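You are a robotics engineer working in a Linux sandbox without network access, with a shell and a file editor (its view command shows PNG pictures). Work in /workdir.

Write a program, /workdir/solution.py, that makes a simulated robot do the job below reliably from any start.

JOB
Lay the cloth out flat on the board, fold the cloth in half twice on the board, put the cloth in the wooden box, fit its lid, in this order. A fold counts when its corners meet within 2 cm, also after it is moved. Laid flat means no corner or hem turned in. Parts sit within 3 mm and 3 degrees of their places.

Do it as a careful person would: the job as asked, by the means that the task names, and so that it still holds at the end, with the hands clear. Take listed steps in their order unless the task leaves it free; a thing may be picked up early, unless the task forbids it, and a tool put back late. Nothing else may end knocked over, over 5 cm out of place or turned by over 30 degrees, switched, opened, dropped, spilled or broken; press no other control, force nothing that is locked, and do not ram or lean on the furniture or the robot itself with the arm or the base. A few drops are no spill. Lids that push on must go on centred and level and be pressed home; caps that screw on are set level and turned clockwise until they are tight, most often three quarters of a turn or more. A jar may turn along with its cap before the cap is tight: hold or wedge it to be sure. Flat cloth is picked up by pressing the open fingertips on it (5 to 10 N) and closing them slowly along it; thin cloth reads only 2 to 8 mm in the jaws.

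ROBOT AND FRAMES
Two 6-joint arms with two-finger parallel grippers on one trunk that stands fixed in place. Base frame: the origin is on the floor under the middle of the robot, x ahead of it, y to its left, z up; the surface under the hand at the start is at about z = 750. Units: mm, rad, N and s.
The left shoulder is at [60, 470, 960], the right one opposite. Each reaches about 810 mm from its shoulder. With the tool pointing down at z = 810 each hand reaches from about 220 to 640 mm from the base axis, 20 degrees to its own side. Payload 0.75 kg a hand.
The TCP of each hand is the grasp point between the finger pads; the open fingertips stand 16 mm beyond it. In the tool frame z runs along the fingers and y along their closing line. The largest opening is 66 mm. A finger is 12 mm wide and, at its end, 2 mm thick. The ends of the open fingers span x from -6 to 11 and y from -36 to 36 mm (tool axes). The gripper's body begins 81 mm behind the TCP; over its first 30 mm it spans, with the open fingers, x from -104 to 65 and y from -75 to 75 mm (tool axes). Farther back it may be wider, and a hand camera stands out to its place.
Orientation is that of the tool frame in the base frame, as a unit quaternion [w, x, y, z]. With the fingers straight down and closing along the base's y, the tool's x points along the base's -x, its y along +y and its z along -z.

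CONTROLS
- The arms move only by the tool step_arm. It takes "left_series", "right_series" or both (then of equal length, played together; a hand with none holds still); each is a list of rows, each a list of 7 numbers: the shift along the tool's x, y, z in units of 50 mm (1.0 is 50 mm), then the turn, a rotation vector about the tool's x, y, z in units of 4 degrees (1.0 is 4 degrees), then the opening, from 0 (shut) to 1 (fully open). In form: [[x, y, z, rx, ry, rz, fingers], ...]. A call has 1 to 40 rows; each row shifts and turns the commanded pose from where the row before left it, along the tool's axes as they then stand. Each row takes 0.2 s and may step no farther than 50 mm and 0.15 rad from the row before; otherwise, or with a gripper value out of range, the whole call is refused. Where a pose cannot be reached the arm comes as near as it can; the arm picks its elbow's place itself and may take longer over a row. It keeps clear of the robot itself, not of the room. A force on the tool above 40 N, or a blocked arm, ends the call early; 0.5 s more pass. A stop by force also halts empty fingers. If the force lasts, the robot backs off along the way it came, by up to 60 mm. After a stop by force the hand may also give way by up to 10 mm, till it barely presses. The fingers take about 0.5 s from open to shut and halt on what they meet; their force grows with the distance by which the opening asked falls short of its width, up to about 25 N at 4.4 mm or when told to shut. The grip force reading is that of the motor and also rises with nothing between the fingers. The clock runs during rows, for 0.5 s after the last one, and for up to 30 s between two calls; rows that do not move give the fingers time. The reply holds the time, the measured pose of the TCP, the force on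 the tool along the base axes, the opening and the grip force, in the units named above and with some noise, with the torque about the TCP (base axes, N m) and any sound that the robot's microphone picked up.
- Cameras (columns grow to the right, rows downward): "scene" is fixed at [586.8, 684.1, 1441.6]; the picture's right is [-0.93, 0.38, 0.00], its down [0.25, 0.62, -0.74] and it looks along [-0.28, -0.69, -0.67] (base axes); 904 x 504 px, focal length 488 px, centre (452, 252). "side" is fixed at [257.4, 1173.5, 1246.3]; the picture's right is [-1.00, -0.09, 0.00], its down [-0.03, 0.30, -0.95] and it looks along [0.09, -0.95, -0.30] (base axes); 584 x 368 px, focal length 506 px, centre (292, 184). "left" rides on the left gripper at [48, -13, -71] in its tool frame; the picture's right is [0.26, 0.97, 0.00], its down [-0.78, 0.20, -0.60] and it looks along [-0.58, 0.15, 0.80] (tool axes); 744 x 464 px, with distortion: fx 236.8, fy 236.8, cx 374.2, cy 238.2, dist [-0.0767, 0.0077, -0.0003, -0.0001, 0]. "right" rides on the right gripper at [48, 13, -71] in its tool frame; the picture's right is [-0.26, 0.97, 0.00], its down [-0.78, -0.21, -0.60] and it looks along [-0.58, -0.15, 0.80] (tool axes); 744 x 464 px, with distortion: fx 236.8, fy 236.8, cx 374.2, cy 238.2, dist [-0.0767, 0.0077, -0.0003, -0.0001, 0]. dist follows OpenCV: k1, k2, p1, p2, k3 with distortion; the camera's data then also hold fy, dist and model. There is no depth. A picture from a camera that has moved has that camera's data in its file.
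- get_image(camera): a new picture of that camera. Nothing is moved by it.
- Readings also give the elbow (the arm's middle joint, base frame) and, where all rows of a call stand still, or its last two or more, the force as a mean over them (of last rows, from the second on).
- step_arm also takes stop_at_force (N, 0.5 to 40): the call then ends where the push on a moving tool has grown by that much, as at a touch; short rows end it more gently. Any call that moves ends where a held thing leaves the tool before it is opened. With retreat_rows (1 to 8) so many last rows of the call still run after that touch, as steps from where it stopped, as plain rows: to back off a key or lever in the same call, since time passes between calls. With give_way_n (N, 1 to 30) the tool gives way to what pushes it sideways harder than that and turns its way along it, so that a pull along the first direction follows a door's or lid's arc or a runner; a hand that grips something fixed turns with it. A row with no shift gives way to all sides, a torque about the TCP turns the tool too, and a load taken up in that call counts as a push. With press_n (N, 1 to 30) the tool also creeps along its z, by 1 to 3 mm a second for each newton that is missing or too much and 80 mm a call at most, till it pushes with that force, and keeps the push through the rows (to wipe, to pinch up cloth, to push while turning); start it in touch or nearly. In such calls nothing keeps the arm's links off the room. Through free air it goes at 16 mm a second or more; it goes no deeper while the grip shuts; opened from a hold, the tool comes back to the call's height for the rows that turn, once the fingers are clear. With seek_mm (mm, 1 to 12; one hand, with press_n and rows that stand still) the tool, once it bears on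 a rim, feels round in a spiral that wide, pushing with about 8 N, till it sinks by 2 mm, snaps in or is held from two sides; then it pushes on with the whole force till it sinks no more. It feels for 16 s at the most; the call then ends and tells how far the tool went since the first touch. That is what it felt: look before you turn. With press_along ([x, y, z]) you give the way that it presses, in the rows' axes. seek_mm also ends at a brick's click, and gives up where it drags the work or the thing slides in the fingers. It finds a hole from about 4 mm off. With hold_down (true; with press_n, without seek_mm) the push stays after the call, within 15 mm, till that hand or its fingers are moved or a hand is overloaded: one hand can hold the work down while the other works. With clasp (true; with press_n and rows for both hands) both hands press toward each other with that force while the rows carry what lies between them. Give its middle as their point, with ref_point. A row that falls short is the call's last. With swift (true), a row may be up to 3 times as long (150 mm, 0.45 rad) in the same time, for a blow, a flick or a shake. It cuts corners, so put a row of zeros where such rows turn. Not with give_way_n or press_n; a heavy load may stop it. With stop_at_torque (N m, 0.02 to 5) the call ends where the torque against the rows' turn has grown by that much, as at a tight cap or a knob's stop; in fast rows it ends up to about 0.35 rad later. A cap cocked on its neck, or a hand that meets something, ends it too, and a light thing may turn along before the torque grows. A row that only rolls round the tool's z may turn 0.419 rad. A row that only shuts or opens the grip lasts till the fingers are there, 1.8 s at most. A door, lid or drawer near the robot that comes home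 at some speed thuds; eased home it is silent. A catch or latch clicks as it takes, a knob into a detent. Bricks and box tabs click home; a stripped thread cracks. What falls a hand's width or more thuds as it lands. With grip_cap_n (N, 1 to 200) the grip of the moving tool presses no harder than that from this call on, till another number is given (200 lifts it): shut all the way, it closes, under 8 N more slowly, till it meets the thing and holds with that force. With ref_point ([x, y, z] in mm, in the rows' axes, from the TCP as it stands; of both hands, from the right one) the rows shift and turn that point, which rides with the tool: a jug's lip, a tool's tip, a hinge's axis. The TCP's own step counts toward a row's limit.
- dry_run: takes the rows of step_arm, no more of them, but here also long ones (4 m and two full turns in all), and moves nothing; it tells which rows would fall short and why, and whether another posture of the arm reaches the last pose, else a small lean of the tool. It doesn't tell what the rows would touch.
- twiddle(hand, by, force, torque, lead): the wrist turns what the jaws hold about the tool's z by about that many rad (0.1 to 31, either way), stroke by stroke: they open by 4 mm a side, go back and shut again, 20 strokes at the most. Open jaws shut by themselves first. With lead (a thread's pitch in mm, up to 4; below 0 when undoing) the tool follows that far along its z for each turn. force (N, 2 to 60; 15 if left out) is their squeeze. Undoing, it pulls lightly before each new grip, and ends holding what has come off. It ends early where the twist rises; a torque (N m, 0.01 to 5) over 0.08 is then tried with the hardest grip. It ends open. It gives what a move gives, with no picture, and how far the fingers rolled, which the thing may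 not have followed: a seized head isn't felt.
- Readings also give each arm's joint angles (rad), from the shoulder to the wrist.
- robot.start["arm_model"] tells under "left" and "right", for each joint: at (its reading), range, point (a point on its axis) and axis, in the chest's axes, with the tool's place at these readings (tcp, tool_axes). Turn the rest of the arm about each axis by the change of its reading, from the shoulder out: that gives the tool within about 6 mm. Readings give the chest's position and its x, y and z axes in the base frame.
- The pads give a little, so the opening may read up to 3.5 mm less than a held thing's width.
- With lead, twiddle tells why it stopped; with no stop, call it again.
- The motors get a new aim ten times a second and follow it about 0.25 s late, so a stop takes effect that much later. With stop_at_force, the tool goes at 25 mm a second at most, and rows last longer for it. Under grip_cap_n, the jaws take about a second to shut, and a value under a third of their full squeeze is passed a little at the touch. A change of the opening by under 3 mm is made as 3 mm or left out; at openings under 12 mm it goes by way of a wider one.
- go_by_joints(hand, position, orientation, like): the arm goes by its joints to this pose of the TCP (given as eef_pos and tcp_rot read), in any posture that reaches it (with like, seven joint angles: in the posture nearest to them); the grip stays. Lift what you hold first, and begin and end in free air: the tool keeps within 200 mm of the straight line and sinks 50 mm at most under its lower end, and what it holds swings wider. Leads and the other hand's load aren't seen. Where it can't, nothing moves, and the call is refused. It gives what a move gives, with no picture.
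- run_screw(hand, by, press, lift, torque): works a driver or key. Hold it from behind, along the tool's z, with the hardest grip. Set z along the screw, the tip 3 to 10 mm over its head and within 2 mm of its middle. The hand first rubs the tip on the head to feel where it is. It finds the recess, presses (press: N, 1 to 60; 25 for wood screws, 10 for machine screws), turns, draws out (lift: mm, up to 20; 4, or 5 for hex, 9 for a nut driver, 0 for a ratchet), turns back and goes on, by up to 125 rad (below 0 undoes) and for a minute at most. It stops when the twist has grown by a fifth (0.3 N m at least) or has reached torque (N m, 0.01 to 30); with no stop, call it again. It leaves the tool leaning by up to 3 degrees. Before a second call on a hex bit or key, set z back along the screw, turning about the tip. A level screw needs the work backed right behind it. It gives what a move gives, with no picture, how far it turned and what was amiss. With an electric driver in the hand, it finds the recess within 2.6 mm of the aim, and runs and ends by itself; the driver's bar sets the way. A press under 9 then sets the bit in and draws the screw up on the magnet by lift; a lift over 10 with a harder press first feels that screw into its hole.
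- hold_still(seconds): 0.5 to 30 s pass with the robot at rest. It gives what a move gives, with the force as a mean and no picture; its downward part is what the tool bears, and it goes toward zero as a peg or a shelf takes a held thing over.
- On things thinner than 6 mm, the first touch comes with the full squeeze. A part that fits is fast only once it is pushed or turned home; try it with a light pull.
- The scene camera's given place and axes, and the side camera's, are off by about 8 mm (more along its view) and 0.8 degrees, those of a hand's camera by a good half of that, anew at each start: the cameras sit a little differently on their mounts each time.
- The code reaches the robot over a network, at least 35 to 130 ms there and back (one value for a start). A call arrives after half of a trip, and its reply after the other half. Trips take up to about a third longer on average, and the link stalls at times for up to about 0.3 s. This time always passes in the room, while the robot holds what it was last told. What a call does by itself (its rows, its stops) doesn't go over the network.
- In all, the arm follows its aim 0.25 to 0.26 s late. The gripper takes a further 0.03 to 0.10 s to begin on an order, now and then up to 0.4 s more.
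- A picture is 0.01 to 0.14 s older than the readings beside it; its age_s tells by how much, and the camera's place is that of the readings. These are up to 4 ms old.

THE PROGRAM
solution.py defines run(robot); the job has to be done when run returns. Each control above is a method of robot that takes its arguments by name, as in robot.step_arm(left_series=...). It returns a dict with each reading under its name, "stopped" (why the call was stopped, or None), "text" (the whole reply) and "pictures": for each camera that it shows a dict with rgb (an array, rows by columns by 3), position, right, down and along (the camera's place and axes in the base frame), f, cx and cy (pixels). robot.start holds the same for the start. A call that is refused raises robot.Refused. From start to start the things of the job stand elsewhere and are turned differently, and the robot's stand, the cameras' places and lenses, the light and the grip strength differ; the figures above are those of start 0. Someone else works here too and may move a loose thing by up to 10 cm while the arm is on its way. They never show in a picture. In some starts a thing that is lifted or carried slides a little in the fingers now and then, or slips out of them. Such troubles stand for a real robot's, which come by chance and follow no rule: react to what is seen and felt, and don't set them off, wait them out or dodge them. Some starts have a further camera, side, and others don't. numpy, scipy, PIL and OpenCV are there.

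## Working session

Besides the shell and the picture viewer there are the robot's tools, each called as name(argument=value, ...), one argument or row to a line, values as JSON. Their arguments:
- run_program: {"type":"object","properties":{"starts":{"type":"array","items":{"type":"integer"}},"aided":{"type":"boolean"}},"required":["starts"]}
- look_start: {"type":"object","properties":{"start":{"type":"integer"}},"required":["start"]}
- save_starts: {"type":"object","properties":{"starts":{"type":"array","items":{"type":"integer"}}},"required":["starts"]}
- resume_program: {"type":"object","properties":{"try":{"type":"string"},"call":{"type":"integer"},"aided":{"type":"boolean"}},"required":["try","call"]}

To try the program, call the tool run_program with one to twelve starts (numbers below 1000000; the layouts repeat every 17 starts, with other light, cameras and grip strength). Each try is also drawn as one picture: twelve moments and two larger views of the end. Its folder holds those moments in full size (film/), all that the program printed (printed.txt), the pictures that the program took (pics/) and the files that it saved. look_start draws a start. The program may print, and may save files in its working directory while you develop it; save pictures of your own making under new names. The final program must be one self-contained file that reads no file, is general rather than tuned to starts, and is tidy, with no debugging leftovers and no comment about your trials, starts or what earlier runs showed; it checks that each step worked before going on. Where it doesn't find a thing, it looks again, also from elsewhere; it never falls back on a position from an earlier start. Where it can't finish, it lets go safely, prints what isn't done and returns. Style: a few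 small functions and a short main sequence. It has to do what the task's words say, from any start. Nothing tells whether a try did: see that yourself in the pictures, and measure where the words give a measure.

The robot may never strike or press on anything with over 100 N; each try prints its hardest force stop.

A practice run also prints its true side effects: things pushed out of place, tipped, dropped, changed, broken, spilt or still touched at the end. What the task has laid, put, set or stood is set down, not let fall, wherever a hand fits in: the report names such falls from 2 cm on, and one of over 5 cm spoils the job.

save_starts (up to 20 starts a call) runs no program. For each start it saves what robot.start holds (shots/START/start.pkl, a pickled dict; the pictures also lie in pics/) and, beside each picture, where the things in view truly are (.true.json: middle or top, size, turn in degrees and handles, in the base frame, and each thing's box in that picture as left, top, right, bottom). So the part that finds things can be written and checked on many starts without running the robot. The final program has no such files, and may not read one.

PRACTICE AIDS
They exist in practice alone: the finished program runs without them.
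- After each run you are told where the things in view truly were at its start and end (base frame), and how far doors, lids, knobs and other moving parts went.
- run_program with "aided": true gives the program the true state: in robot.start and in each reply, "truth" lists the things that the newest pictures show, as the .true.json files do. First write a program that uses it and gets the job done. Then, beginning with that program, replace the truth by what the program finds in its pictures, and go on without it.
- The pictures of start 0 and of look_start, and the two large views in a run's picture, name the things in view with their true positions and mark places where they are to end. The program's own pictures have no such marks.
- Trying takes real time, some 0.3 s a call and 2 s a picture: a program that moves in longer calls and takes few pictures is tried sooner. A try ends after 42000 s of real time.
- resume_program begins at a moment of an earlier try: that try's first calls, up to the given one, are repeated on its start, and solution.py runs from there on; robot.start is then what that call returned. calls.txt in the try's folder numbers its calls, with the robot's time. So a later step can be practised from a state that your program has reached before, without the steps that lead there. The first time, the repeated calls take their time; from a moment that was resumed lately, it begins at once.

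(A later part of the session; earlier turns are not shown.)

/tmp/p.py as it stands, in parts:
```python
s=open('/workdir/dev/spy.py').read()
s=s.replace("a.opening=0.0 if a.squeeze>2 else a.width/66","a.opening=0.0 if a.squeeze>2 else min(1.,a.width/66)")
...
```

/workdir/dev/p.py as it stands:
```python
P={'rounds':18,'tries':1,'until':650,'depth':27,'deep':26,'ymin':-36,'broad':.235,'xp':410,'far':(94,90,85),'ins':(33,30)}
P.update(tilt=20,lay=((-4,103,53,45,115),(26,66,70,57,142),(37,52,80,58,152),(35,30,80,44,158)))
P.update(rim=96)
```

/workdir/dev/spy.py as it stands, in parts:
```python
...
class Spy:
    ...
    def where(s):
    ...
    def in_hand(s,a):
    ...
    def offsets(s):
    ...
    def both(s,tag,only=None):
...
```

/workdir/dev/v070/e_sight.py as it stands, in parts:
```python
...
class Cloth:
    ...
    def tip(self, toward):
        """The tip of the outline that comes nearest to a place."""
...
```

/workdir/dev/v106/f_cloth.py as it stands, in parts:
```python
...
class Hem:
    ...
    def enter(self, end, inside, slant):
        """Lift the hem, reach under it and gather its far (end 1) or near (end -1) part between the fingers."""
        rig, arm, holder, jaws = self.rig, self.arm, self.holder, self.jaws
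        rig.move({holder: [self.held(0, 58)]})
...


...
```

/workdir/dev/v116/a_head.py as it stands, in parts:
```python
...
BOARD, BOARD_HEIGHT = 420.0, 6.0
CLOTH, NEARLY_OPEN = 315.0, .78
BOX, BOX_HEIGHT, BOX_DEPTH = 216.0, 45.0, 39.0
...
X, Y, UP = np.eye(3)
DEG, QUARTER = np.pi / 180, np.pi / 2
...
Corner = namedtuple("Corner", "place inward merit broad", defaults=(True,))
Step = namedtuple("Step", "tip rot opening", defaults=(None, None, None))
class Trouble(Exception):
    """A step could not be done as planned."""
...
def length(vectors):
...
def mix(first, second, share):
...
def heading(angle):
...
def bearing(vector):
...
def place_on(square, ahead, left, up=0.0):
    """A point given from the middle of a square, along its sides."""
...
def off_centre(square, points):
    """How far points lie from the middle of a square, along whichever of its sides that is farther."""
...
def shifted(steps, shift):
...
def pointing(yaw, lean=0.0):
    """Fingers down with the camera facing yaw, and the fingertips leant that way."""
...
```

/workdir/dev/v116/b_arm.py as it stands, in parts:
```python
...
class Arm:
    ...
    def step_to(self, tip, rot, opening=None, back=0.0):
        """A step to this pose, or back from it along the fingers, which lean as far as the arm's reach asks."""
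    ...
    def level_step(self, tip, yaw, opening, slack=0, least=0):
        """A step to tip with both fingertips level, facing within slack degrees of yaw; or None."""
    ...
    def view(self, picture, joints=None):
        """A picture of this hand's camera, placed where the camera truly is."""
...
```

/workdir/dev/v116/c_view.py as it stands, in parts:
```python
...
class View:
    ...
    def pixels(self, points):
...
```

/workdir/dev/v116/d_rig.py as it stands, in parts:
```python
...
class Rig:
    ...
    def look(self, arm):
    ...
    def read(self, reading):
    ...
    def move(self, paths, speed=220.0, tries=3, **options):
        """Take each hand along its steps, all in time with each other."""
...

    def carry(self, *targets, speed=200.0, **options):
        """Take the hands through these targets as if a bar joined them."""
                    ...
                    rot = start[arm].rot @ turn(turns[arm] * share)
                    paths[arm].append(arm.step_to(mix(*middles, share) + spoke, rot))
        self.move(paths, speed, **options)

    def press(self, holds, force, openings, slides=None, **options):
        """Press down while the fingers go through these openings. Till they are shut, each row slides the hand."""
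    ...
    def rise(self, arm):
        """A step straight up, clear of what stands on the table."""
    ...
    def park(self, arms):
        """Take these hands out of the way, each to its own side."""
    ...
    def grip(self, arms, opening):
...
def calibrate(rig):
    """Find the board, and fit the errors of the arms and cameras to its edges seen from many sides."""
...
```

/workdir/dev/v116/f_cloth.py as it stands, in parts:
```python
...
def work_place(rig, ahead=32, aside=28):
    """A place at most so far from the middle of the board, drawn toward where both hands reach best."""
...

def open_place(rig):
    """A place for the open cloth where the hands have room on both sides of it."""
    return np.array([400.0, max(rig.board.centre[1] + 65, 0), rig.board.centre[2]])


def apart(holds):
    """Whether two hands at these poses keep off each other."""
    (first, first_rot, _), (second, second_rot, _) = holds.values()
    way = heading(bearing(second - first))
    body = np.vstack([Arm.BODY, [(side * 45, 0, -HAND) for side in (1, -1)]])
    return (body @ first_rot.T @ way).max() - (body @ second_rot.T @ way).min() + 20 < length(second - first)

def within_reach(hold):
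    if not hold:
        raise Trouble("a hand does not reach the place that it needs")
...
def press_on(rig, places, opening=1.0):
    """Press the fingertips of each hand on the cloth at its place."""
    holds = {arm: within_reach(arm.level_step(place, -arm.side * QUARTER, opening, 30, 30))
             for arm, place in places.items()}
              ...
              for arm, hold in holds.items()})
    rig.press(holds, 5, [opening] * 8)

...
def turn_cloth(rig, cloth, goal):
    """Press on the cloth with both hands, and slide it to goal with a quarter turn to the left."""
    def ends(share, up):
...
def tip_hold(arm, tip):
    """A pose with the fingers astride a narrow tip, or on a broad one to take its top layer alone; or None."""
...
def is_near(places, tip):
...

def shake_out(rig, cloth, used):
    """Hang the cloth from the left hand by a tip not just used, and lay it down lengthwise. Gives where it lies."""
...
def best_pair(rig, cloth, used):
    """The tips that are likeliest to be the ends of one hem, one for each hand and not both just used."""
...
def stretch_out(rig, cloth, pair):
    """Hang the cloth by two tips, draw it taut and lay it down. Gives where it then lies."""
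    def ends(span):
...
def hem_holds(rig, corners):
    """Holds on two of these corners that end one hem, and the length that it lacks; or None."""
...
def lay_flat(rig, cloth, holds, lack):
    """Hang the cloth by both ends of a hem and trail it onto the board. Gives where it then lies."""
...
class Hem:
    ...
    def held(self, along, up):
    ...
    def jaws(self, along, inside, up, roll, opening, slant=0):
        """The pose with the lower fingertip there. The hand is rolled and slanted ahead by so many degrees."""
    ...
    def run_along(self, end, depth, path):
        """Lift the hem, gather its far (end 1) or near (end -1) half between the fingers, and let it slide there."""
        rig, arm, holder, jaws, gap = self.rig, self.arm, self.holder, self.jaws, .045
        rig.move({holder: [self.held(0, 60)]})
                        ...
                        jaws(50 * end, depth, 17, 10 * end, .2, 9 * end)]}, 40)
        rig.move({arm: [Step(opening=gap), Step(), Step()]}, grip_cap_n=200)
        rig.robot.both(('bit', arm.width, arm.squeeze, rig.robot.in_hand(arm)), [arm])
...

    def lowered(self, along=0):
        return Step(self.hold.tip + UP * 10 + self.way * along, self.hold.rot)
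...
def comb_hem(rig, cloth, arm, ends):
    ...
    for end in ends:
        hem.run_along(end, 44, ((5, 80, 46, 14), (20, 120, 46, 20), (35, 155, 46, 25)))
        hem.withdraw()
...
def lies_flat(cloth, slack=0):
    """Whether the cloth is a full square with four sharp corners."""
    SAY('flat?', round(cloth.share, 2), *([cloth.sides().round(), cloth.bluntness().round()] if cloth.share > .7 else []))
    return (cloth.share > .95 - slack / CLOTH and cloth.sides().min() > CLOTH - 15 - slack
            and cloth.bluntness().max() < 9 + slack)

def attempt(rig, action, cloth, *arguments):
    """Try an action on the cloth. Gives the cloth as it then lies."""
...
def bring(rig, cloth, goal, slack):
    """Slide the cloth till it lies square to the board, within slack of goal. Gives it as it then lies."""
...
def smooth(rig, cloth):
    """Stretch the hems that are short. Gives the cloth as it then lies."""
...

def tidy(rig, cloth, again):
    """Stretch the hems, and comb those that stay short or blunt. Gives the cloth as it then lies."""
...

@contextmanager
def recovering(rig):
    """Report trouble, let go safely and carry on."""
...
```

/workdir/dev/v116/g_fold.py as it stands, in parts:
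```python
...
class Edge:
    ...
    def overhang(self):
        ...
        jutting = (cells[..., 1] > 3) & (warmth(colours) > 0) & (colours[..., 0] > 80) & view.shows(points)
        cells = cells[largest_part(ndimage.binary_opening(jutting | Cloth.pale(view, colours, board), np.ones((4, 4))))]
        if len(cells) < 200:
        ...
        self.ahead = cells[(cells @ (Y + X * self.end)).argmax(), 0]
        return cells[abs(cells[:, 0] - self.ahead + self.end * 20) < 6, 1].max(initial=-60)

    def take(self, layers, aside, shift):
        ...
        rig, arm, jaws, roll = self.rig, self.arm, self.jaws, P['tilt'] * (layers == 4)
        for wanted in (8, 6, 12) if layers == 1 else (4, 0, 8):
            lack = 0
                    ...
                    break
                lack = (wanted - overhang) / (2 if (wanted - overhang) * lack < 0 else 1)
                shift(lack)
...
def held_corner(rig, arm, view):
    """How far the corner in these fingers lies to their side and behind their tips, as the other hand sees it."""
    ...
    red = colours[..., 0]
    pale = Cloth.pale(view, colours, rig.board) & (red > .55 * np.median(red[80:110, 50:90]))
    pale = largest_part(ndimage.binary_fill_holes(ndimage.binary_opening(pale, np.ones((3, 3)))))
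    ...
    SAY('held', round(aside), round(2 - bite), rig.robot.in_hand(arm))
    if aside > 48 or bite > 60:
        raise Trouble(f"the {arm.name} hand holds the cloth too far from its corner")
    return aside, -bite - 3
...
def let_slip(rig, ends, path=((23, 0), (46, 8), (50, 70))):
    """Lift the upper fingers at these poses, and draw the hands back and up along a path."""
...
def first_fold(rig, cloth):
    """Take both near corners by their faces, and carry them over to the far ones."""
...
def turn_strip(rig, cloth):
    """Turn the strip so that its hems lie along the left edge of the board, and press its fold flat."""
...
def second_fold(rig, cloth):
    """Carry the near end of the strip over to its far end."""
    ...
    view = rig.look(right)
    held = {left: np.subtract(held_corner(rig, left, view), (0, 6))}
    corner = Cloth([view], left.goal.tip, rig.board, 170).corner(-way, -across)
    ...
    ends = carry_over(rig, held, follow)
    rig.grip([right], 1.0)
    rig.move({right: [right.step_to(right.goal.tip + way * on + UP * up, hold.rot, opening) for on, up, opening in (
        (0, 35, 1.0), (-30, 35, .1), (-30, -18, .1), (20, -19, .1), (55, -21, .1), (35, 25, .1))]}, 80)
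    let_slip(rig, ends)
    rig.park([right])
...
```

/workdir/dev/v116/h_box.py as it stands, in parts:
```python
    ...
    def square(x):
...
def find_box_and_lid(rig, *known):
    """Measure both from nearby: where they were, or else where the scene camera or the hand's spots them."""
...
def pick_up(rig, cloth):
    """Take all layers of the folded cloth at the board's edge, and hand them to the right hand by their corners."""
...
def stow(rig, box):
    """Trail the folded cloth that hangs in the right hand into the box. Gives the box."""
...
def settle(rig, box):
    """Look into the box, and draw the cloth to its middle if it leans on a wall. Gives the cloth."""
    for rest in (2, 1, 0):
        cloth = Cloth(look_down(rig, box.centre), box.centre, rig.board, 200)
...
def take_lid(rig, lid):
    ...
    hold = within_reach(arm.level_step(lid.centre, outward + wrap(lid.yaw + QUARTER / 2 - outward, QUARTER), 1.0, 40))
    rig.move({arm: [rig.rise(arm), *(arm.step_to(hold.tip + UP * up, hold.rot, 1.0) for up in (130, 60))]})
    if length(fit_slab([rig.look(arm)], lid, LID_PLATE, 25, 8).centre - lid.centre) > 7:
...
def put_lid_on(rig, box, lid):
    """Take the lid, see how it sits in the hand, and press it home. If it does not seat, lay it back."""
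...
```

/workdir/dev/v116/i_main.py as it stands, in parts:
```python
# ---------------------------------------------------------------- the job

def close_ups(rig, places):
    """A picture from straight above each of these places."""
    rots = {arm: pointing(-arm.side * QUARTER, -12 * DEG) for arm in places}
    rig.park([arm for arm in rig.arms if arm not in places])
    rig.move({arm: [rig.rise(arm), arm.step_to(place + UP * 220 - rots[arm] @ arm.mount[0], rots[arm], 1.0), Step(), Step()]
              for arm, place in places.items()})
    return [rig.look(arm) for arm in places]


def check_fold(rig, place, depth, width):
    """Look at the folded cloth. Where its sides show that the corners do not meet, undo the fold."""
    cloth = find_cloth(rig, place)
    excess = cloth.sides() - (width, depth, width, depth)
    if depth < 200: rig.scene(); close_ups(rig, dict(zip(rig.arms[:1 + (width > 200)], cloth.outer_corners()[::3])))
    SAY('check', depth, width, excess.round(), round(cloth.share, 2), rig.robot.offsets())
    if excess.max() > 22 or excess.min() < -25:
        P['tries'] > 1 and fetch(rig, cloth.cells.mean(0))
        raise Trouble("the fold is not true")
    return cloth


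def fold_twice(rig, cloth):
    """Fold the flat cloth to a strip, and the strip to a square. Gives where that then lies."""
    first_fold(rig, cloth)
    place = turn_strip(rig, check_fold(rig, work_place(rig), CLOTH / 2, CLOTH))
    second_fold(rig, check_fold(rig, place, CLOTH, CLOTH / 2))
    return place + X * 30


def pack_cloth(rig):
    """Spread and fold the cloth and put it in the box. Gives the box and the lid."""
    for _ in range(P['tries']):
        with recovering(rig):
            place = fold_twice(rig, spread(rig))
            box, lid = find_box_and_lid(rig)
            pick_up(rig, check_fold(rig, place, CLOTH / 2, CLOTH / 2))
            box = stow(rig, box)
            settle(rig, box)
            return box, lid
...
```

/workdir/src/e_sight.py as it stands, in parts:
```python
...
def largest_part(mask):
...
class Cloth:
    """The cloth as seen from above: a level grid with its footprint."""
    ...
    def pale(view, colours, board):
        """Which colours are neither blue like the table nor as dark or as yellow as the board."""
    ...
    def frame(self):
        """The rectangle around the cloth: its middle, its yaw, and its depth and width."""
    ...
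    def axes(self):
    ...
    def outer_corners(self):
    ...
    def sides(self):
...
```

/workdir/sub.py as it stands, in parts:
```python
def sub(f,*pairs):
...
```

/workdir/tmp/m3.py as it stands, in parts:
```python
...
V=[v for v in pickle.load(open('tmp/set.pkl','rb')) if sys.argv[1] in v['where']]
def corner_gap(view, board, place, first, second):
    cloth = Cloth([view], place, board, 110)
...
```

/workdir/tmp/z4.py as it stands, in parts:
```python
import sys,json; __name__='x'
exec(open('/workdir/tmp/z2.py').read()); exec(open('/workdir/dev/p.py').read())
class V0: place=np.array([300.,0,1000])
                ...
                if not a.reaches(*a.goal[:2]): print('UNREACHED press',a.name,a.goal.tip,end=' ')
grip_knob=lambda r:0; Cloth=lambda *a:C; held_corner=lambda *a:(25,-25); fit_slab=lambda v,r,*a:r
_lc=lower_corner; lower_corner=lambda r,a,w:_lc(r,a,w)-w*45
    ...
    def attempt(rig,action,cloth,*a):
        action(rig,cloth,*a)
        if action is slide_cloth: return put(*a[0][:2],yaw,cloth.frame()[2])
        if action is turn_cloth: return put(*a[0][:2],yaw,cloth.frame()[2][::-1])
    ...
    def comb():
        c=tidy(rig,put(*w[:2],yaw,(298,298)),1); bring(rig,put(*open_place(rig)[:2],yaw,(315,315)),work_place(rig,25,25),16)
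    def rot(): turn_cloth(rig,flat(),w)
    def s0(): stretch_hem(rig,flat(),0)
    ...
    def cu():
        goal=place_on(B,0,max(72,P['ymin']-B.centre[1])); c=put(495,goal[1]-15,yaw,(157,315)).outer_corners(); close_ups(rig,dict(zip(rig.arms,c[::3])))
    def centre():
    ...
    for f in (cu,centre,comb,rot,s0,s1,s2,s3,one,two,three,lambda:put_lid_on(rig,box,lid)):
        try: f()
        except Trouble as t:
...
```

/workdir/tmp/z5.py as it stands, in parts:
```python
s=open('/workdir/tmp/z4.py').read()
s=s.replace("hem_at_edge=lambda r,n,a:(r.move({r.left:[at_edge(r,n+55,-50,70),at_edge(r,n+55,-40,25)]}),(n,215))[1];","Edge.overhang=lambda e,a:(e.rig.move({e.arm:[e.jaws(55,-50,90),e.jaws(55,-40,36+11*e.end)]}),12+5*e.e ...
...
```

```bash
cd /workdir && python - <<'E'
from sub import sub
f='src/f_cloth.py'
sub(f,('def open_place','def apart'),'''def open_place(rig):
    """A place for the open cloth where the hands have room on both sides of it."""
    return np.array([400.0, max(rig.board.centre[1] + 65, 0), rig.board.centre[2]])


def handy_place(rig, limit=np.inf):
    """The place where both hands reach all of the open cloth, but at most so far left of the board's middle."""
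    return np.array([400.0, min(rig.board.centre[1] + limit, -10), rig.board.centre[2]])


''',
('    holds = {arm: within_reach(arm.level_step(place, -arm.side * QUARTER','    rig.press(holds, 5, [opening] * 8)'),
'''    holds = {arm: within_reach(arm.level_step(place, -arm.side * QUARTER, opening, 50, 30))
             for arm, place in places.items()}
    rig.carry({arm: rig.rise(arm) for arm in holds}, *(shifted(holds, UP * up) for up in (80, 25, 10)),
              opening=opening)
''',
('def shake_out','    if not hold:'),'''def shake_out(rig, cloth, tips):
    """Hang the cloth by the first tip that the left hand reaches, and lay it down lengthwise. Gives where it lies."""
    hold = next(filter(None, (tip_hold(rig.left, tip) for tip in tips)), None)
''',
"        rig, arm, holder, jaws, gap = self.rig, self.arm, self.holder, self.jaws, .045","        rig, arm, holder, jaws = self.rig, self.arm, self.holder, self.jaws",
('        rig.move({arm: [Step(opening=gap), Step(), Step()]}','    def lowered'),'''        for gap in (.045, .06, .08):
            rig.move({arm: [Step(opening=.2), Step(opening=gap), Step(), Step()]}, grip_cap_n=200)
            rig.robot.both(('bit', arm.width, arm.squeeze, rig.robot.in_hand(arm)), [arm])
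            if arm.squeeze < 8:
                return rig.move({holder: [self.held(-end * back, 27) for back, _, _, _ in path], arm: [
                    jaws(end * along, inside, 16, 0, gap, end * slant) for _, along, inside, slant in path]}, 60)

''',
"        hem.run_along(end, 44, ((5, 80, 46, 14), (20, 120, 46, 20), (35, 155, 46, 25)))",
"""        cramped = np.clip(250 - hem.jaws(0, 46, 16, 0, 0).tip[0] - 155 * end, 0, 35)
        hem.run_along(end, 44, ((5, 80, 46, 14), (20, 120, 46, 20), (35 + cramped, 155 - cramped, 46, 25)))""",
"    return (cloth.share > .95 - slack / CLOTH and cloth.sides().min() > CLOTH - 15 - slack\n            and cloth.bluntness().max() < 9 + slack)",
"    return cloth.share > .95 and cloth.sides().min() > CLOTH - 15 - slack / 2 and cloth.bluntness().max() < 9 + slack",
('def tidy','@contextmanager'),'''def scrape(rig, cloth):
    """Draw the left hem off the board and back, so that its edge opens what is tucked under. Gives the cloth."""
    SAY('DO scrape')
    for left, slack in ((165, 40), (25, 30)):
        cloth = bring(rig, cloth, np.r_[400, place_on(rig.board, 0, left)[1:]], slack)
    return cloth


def tidy(rig, cloth):
    """Stretch the hems, and scrape and comb those that stay short or blunt. Gives the cloth as it then lies."""
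    cloth = smooth(rig, bring(rig, cloth, handy_place(rig), 60))
    if cloth.bluntness()[:2].max() > 9 or cloth.sides()[::2].max() < CLOTH - 15:
        cloth = scrape(rig, cloth)
    for arm, corners, side, goal in ((rig.right, [3, 2], 3, open_place(rig)), (rig.left, [0, 1], 1, handy_place(rig))):
        faulty = (cloth.bluntness()[corners] > 9) | (cloth.sides()[side] < CLOTH - 18)
        if faulty.any() and cloth.share > .7:
            cloth = attempt(rig, comb_hem, bring(rig, cloth, goal, 22), arm, np.array([1, -1])[faulty])
            cloth = attempt(rig, stretch_hem, cloth, side)
    return smooth(rig, cloth) if cloth.sides().min() > CLOTH - 45 else cloth


def flatten(rig, cloth):
    """Tidy the nearly open cloth, with a quarter turn between rounds. Gives it, and whether it lies flat."""
    for slack in (0, 3, 6, 7):
        if slack:
            cloth = attempt(rig, turn_cloth, bring(rig, cloth, handy_place(rig, 65), 35), handy_place(rig, 65))
        if not lies_flat(cloth):
            cloth = tidy(rig, cloth)
        if lies_flat(cloth, slack):
            cloth = smooth(rig, bring(rig, cloth, work_place(rig, 25, 25), 16))
            if lies_flat(cloth, slack + 2) and off_centre(rig.board, cloth.cells).max() < BOARD / 2 - 3:
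                return cloth, True
        if cloth.share < .8:
            break
    return cloth, False


def spread(rig, place):
    """Shake, stretch and tidy the cloth till it lies flat on the board."""
    used, shares = np.zeros((1, 3)), []
    for _ in range(P['rounds']):
        if rig.robot.t > P['until']: raise SystemError
        with recovering(rig):
            cloth = find_cloth(rig, place)
            place, shares = cloth.cells.mean(0), [*shares, cloth.share]
            enough = NEARLY_OPEN - .11 * (sum(share > .6 for share in shares) > 2)
            if cloth.share > enough:
                cloth, flat = flatten(rig, cloth)
                if flat:
                    return cloth
            stuck = len(shares) > 4 and max(shares[-3:]) < min(max(shares[:-3]) + .05, enough)
            hem, pair = hem_holds(rig, cloth.square_corners()), best_pair(rig, cloth, used)
            if stuck or np.ptp(cloth.cells, axis=0).max() < 240 or not (hem or pair):
                tips = sorted(cloth.tips(), key=lambda tip: is_near(used, tip) - 2 * tip.merit)
                place, shares = shake_out(rig, cloth, [tip._replace(broad=False) for tip in tips]), []
            else:
                place = lay_flat(rig, cloth, *hem) if hem else stretch_out(rig, cloth, pair)
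        used = np.array([arm.goal.tip for arm in rig.arms])
    raise Trouble("the cloth does not come to lie flat")


def unfold(rig):
    """Lift the top layer of a folded cloth by its far corners, so that the folds fall open."""
    cloth = find_cloth(rig, work_place(rig))
    SAY('DO unfold', round(cloth.share, 2))
    corners = [Corner(place, cloth.frame()[1] - side * 135 * DEG, 1)
               for place, side in zip(cloth.outer_corners()[::3], (1, -1))]
    hem = hem_holds(rig, corners)
    if cloth.share < .6:
        lay_flat(rig, cloth, *hem) if hem else shake_out(rig, cloth, corners[:1])


''')
sub('src/d_rig.py',"def carry(self, *targets, speed=200.0, **options):","def carry(self, *targets, speed=200.0, opening=None, **options):",
"arm.step_to(mix(*middles, share) + spoke, rot))","arm.step_to(mix(*middles, share) + spoke, rot, opening))")
f='src/g_fold.py'
sub(f,"        cells = cells[largest_part(ndimage.binary_opening(jutting | Cloth.pale(view, colours, board), np.ones((4, 4))))]",
"""        layers = ndimage.binary_opening(jutting | Cloth.pale(view, colours, board), np.ones((1, 2)))
        cells = cells[largest_part(ndimage.binary_opening(ndimage.binary_closing(layers, np.ones((1, 8))), np.ones((4, 4))))]""",
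"self.end * 20) < 6, 1]","self.end * 17) < 5, 1]",
"for wanted in (8, 6, 12) if layers == 1","for wanted in (9, 15, 20) if layers == 1",
"                lack = (wanted - overhang) / (2","                lack = (wanted + 1.5 - overhang) / (2",
"(red > .55 * np.median","(red > .63 * np.median",
"    if aside > 48 or bite > 60:\n        raise Trouble(f\"the {arm.name} hand holds the cloth too far from its corner\")",
"    if not 8 < aside < 48 or bite > 60:\n        raise Trouble(f\"the {arm.name} hand holds its corner badly\")",
"np.subtract(held_corner(rig, left, view), (0, 6))","held_corner(rig, left, view)",
('    rig.grip([right], 1.0)\n    rig.move({right: [right.step_to(right.goal.tip + way * on','    let_slip(rig, ends)'),
'''    tip = right.goal.tip
    rig.move({right: [Step(opening=1.0), Step(), right.step_to(tip + UP * 35, hold.rot)]})
    with suppress(Trouble):
        rig.move({right: [right.step_to(tip + way * on + UP * up, hold.rot, .1)
                          for on, up in ((-30, 35), (-30, -18), (20, -19), (55, -21), (35, 25))]}, 80)
''')
sub('src/h_box.py',"for up in (130, 60))]})","for up in (130, 60)), Step()]})",
"""Gives the cloth.\"\"\"
    for rest""","""Gives the cloth.\"\"\"
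    for rest""")
open('src/i_main.py','w').write('''# ---------------------------------------------------------------- the job

def corner_gap(view, board, place, first, second):
    """How far apart the corners lie that face these two ways. The red checks tell where the top layer ends."""
    cloth = Cloth([view], place, board, 100)
    if cloth.share < .02:
        raise Trouble("the cloth is not where it was")
    colours = view.colours(view.pixels(cloth.points))
    red = ndimage.gaussian_filter(np.log(colours[..., 0] / colours[..., 1]), 1)
    red[~ndimage.binary_erosion(cloth.mask, iterations=5)] = -1

    def crossing(near, reach):
        return cloth.points.reshape(-1, 3)[np.where(length(cloth.points - near) < reach, red, -2).argmax()]

    near, ways = cloth.cells[length(cloth.cells - place) < 45], np.array([first, second])
    tips = np.array([near[(near @ mix(first, second, share)).argmax()] for share in (.27, .73)])
    some = crossing(tips.mean(0) - (first + second) * 38, 26)
    rows = (((tips - some) @ ways.T).max(0) - MARGIN + 8) // CHECK
    outer = crossing(some + rows @ ways * CHECK, 10)
    diagonal = heading(bearing(outer - crossing(outer - (first + second) * CHECK, 12)))
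    corners = np.vstack([tips, outer + diagonal * MARGIN * np.sqrt(2)])
    return length(corners - corners[:, None]).max()


def check_fold(rig, cloth, depth, width, limit, lookers=()):
    """Check the size of the folded cloth, and that its far corners (left, right) meet under these hands' cameras."""
    (way, across), places = cloth.axes(), dict(zip(lookers, cloth.outer_corners()[::3]))
    excess = cloth.sides() - (width, depth, width, depth)
    if places:
        rig.park([arm for arm in rig.arms if arm not in places])
        rig.move({arm: [rig.rise(arm), arm.step_to(place, pointing(-arm.side * QUARTER), 1.0, 150), Step(), Step()]
                  for arm, place in places.items()})
    gaps = [corner_gap(rig.look(arm), rig.board, place, way, across * side)
            for (arm, place), side in zip(places.items(), (1, -1))]
    SAY('check', depth, width, excess.round(), 'gap', np.round(gaps), rig.robot.offsets())
    if max(gaps, default=0) > limit or excess.max() > limit - 3 or excess.min() < -20:
        raise Trouble("the corners of the fold do not meet")
    return cloth


def fold_twice(rig, cloth, limit):
    """Fold the flat cloth to a strip, and the strip to a square. Gives where that then lies."""
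    first_fold(rig, cloth)
    strip = check_fold(rig, find_cloth(rig, work_place(rig)), CLOTH / 2, CLOTH, limit - 2, rig.arms)
    place = turn_strip(rig, strip)
    second_fold(rig, check_fold(rig, find_cloth(rig, place), CLOTH, CLOTH / 2, limit - 2))
    check_fold(rig, find_cloth(rig, place + X * 30), CLOTH / 2, CLOTH / 2, limit, [rig.left])
    return place + X * 30


def pack_cloth(rig):
    """Spread and fold the cloth and put it in the box, anew if a fold is not true. Gives the box and the lid."""
    place = place_on(rig.board, 0, 300)
    for limit in np.linspace(17, 20, 7)[:P['tries']]:
        with recovering(rig):
            place = fold_twice(rig, spread(rig, place), limit)
            box, lid = find_box_and_lid(rig)
            pick_up(rig, find_cloth(rig, place))
            box = stow(rig, box)
            check_fold(rig, settle(rig, box), CLOTH / 2, CLOTH / 2, limit, [rig.right])
            return box, lid
        if rig.robot.t > P['until']: raise SystemError
        with recovering(rig):
            unfold(rig)
        place = work_place(rig)
    raise Trouble("the cloth could not be folded and put away")


def close_box(rig, places):
    for _ in range(4):
        with recovering(rig):
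            places = find_box_and_lid(rig, places)
            return put_lid_on(rig, *places)
    raise Trouble("the lid is not on")


def main(rig):
    calibrate(rig)
    close_box(rig, pack_cloth(rig))
    rig.park(rig.arms)
''')
sub('src/a_head.py',"CLOTH, NEARLY_OPEN = 315.0, .78","CLOTH, CHECK, MARGIN, NEARLY_OPEN = 315.0, 33.4, 23.0, .78")
sub('tmp/m3.py',('def corner_gap','ims=[]'),'''s=open('/workdir/src/i_main.py').read(); exec(s[:s.index('def check_fold')].replace('return length(corners - corners[:, None]).max()','return corners,outer'))
''')
sub('tmp/z4.py',"c=tidy(rig,put(*w[:2],yaw,(298,298)),1)","c=tidy(rig,put(*w[:2],yaw,(292,292)))","def rot(): turn_cloth(rig,flat(),w)","def rot(): h=handy_place(rig,65); turn_cloth(rig,put(h[0],h[1]-15,yaw,(315,315)),h)",
"c=put(495,goal[1]-15,yaw,(157,315)).outer_corners(); close_ups(rig,dict(zip(rig.arms,c[::3])))","check_fold(rig,put(495,goal[1]-15,yaw,(157,315)),157,315,20,rig.arms); unfold(rig); check_fold(rig,put(*box.centre[:2],yaw,(157,157)),157,157,20,[rig.right]); unfold(rig)",
"grip_knob=lambda r:0;","corner_gap=lambda *a:0; find_cloth=lambda r,p:(survey(r,C.cells.mean(0)),C)[1]; grip_knob=lambda r:0;",
"        action(rig,cloth,*a)\n","        survey(rig,cloth.cells.mean(0)); action(rig,cloth,*a); survey(rig,cloth.cells.mean(0))\n",
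"        try: f()","        try: survey(rig,w); f()")
E
python tmp/m3.py close_ups; cp tmp/a.png tmp/b.png; python tmp/m3.py settle; python -c "
import cv2,numpy as np
cv2.imwrite('tmp/a.png',cv2.resize(np.vstack([cv2.imread('tmp/b.png'),cv2.imread('tmp/a.png')]),None,fx=.8,fy=.8,interpolation=3))"; python tmp/z4.py 2>&1 | grep -E 'UNRE|one|two|three|Err|comb |rot |cu |centre| s[0-3] |File' | grep -v 'DO ' | cut -c1-220 | head -30
```

```text
23
21
    s3 a hand does not reach the place that it needs ['stretch_hem:', 'press_on:'] 
    s3 a hand does not reach the place that it needs ['stretch_hem:', 'press_on:'] 
    s3 a hand does not reach the place that it needs ['stretch_hem:', 'press_on:'] 
    s3 a hand does not reach the place that it needs ['stretch_hem:', 'press_on:'] 
    s3 a hand does not reach the place that it needs ['stretch_hem:', 'press_on:'] 
    s3 a hand does not reach the place that it needs ['stretch_hem:', 'press_on:'] 
```

View /workdir/tmp/a.png

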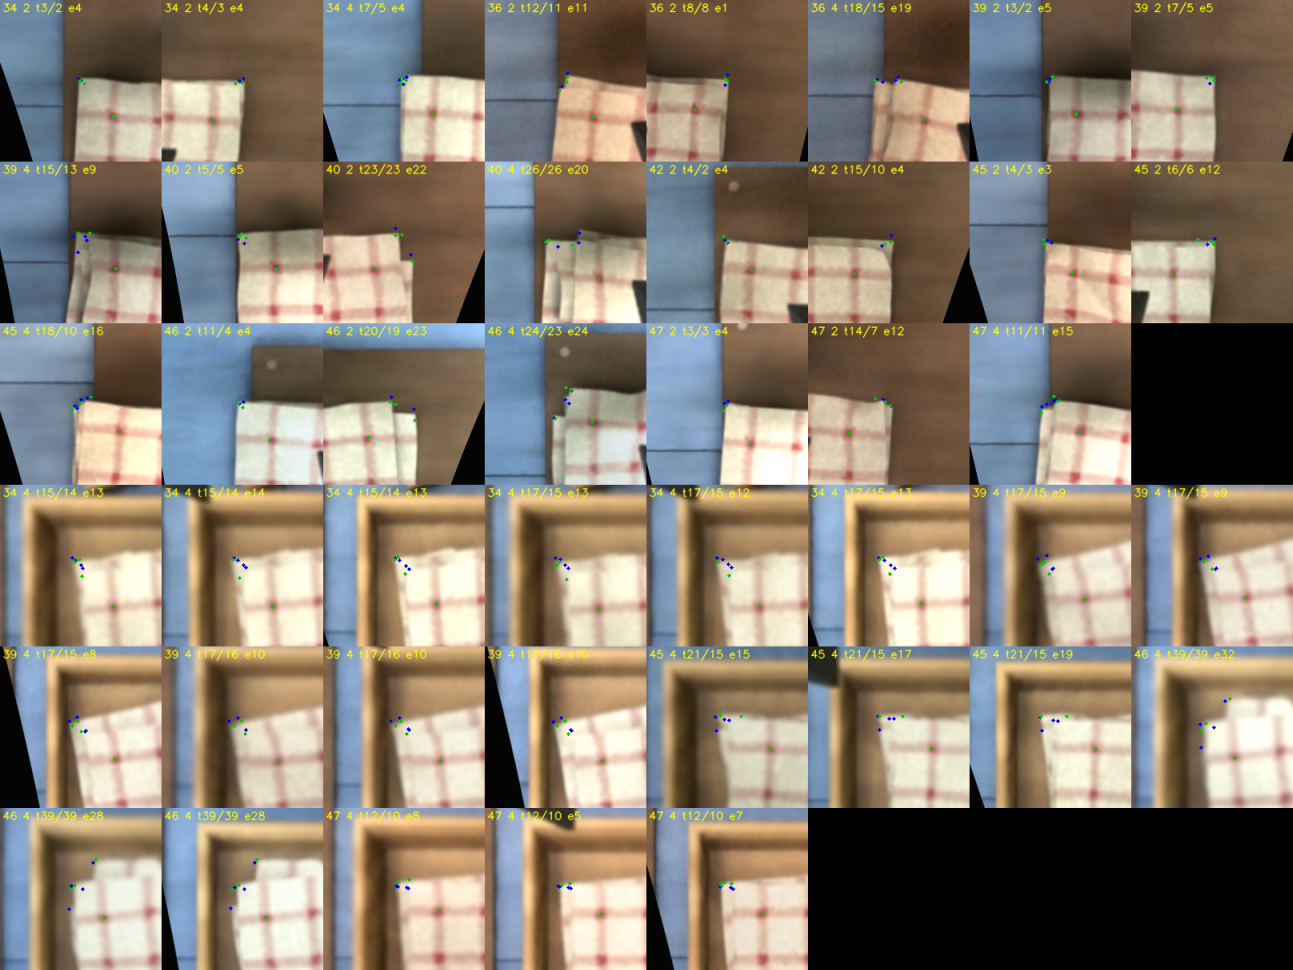

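```bash
cd /workdir && python - <<'E'
from sub import sub
sub('src/i_main.py',"CLOTH / 2, CLOTH / 2, limit, [rig.right])","CLOTH / 2, CLOTH / 2, limit - 1.5, [rig.right])")
sub('dev/p.py',"'tries':1,'until':650","'tries':7,'until':1400","rim=96","rim=100")
E
cat pz; ./mk.py dev/p.py+dev/e20.py && python -m pyflakes solution.py 2>/dev/null | grep -v SAY | head
```

```text
#!/usr/bin/env python3
# pz RUN [starts]: compact course of the whole job
import sys,glob,re
for d in sorted(glob.glob(f'/workdir/runs/{sys.argv[1]}_*'),key=lambda d:int(d.split('start')[1])):
    if len(sys.argv)>2 and d.split('start')[1] not in sys.argv[2].split(','): continue
    o=[];t=0
    for l in open(d+'/printed.txt'):
        m=re.match(r'#(\d+) t=(\d+)\S* real=\d+ (.*)',l)
        if not m:
            if l.strip() and not l.startswith(' '): o.append('!'+l.strip()[:40].replace(' ','_'))
            continue
        n,t,s=m.groups(); s=re.sub(r' ?\[\[[^a-z]*\]\] open=.*','',s) if not s.startswith('held') else re.sub(r'\]\] \[\[.*','',s)
        s=re.sub(r'np.float64|array|[(),]|\.(?=\D|$)|\.0\b','',s); s=re.sub(r'\[ +','[',re.sub(r' +\]',']',re.sub(' +',' ',s)))
        if s.startswith('flat?'): v=str(round(100*float(s.split()[1]))); o+=[v]*(o[-1:]!=[v])
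        elif s.startswith('DO comb'): o.append('c'+s[8])
        elif s.startswith('DO'): o.append(s.split()[1][:2].upper())
        elif s.startswith('check'): o.append(f'\n   #{n} chk '+s.split(' ',3)[3])
        elif s.startswith('lack'): o.append('L'+s.split()[1])
        elif s.startswith('gripped'): o.append('G'+s.split()[1])
        elif s.startswith(('fit','hung','at edge','TROUBLE','top','mid','tent','before','in [','down',"'laid",'bit')): pass
        else: o.append('| '+s)
    print(d.split('start')[1]+':',*o,f't={t}')
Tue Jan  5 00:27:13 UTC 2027
```

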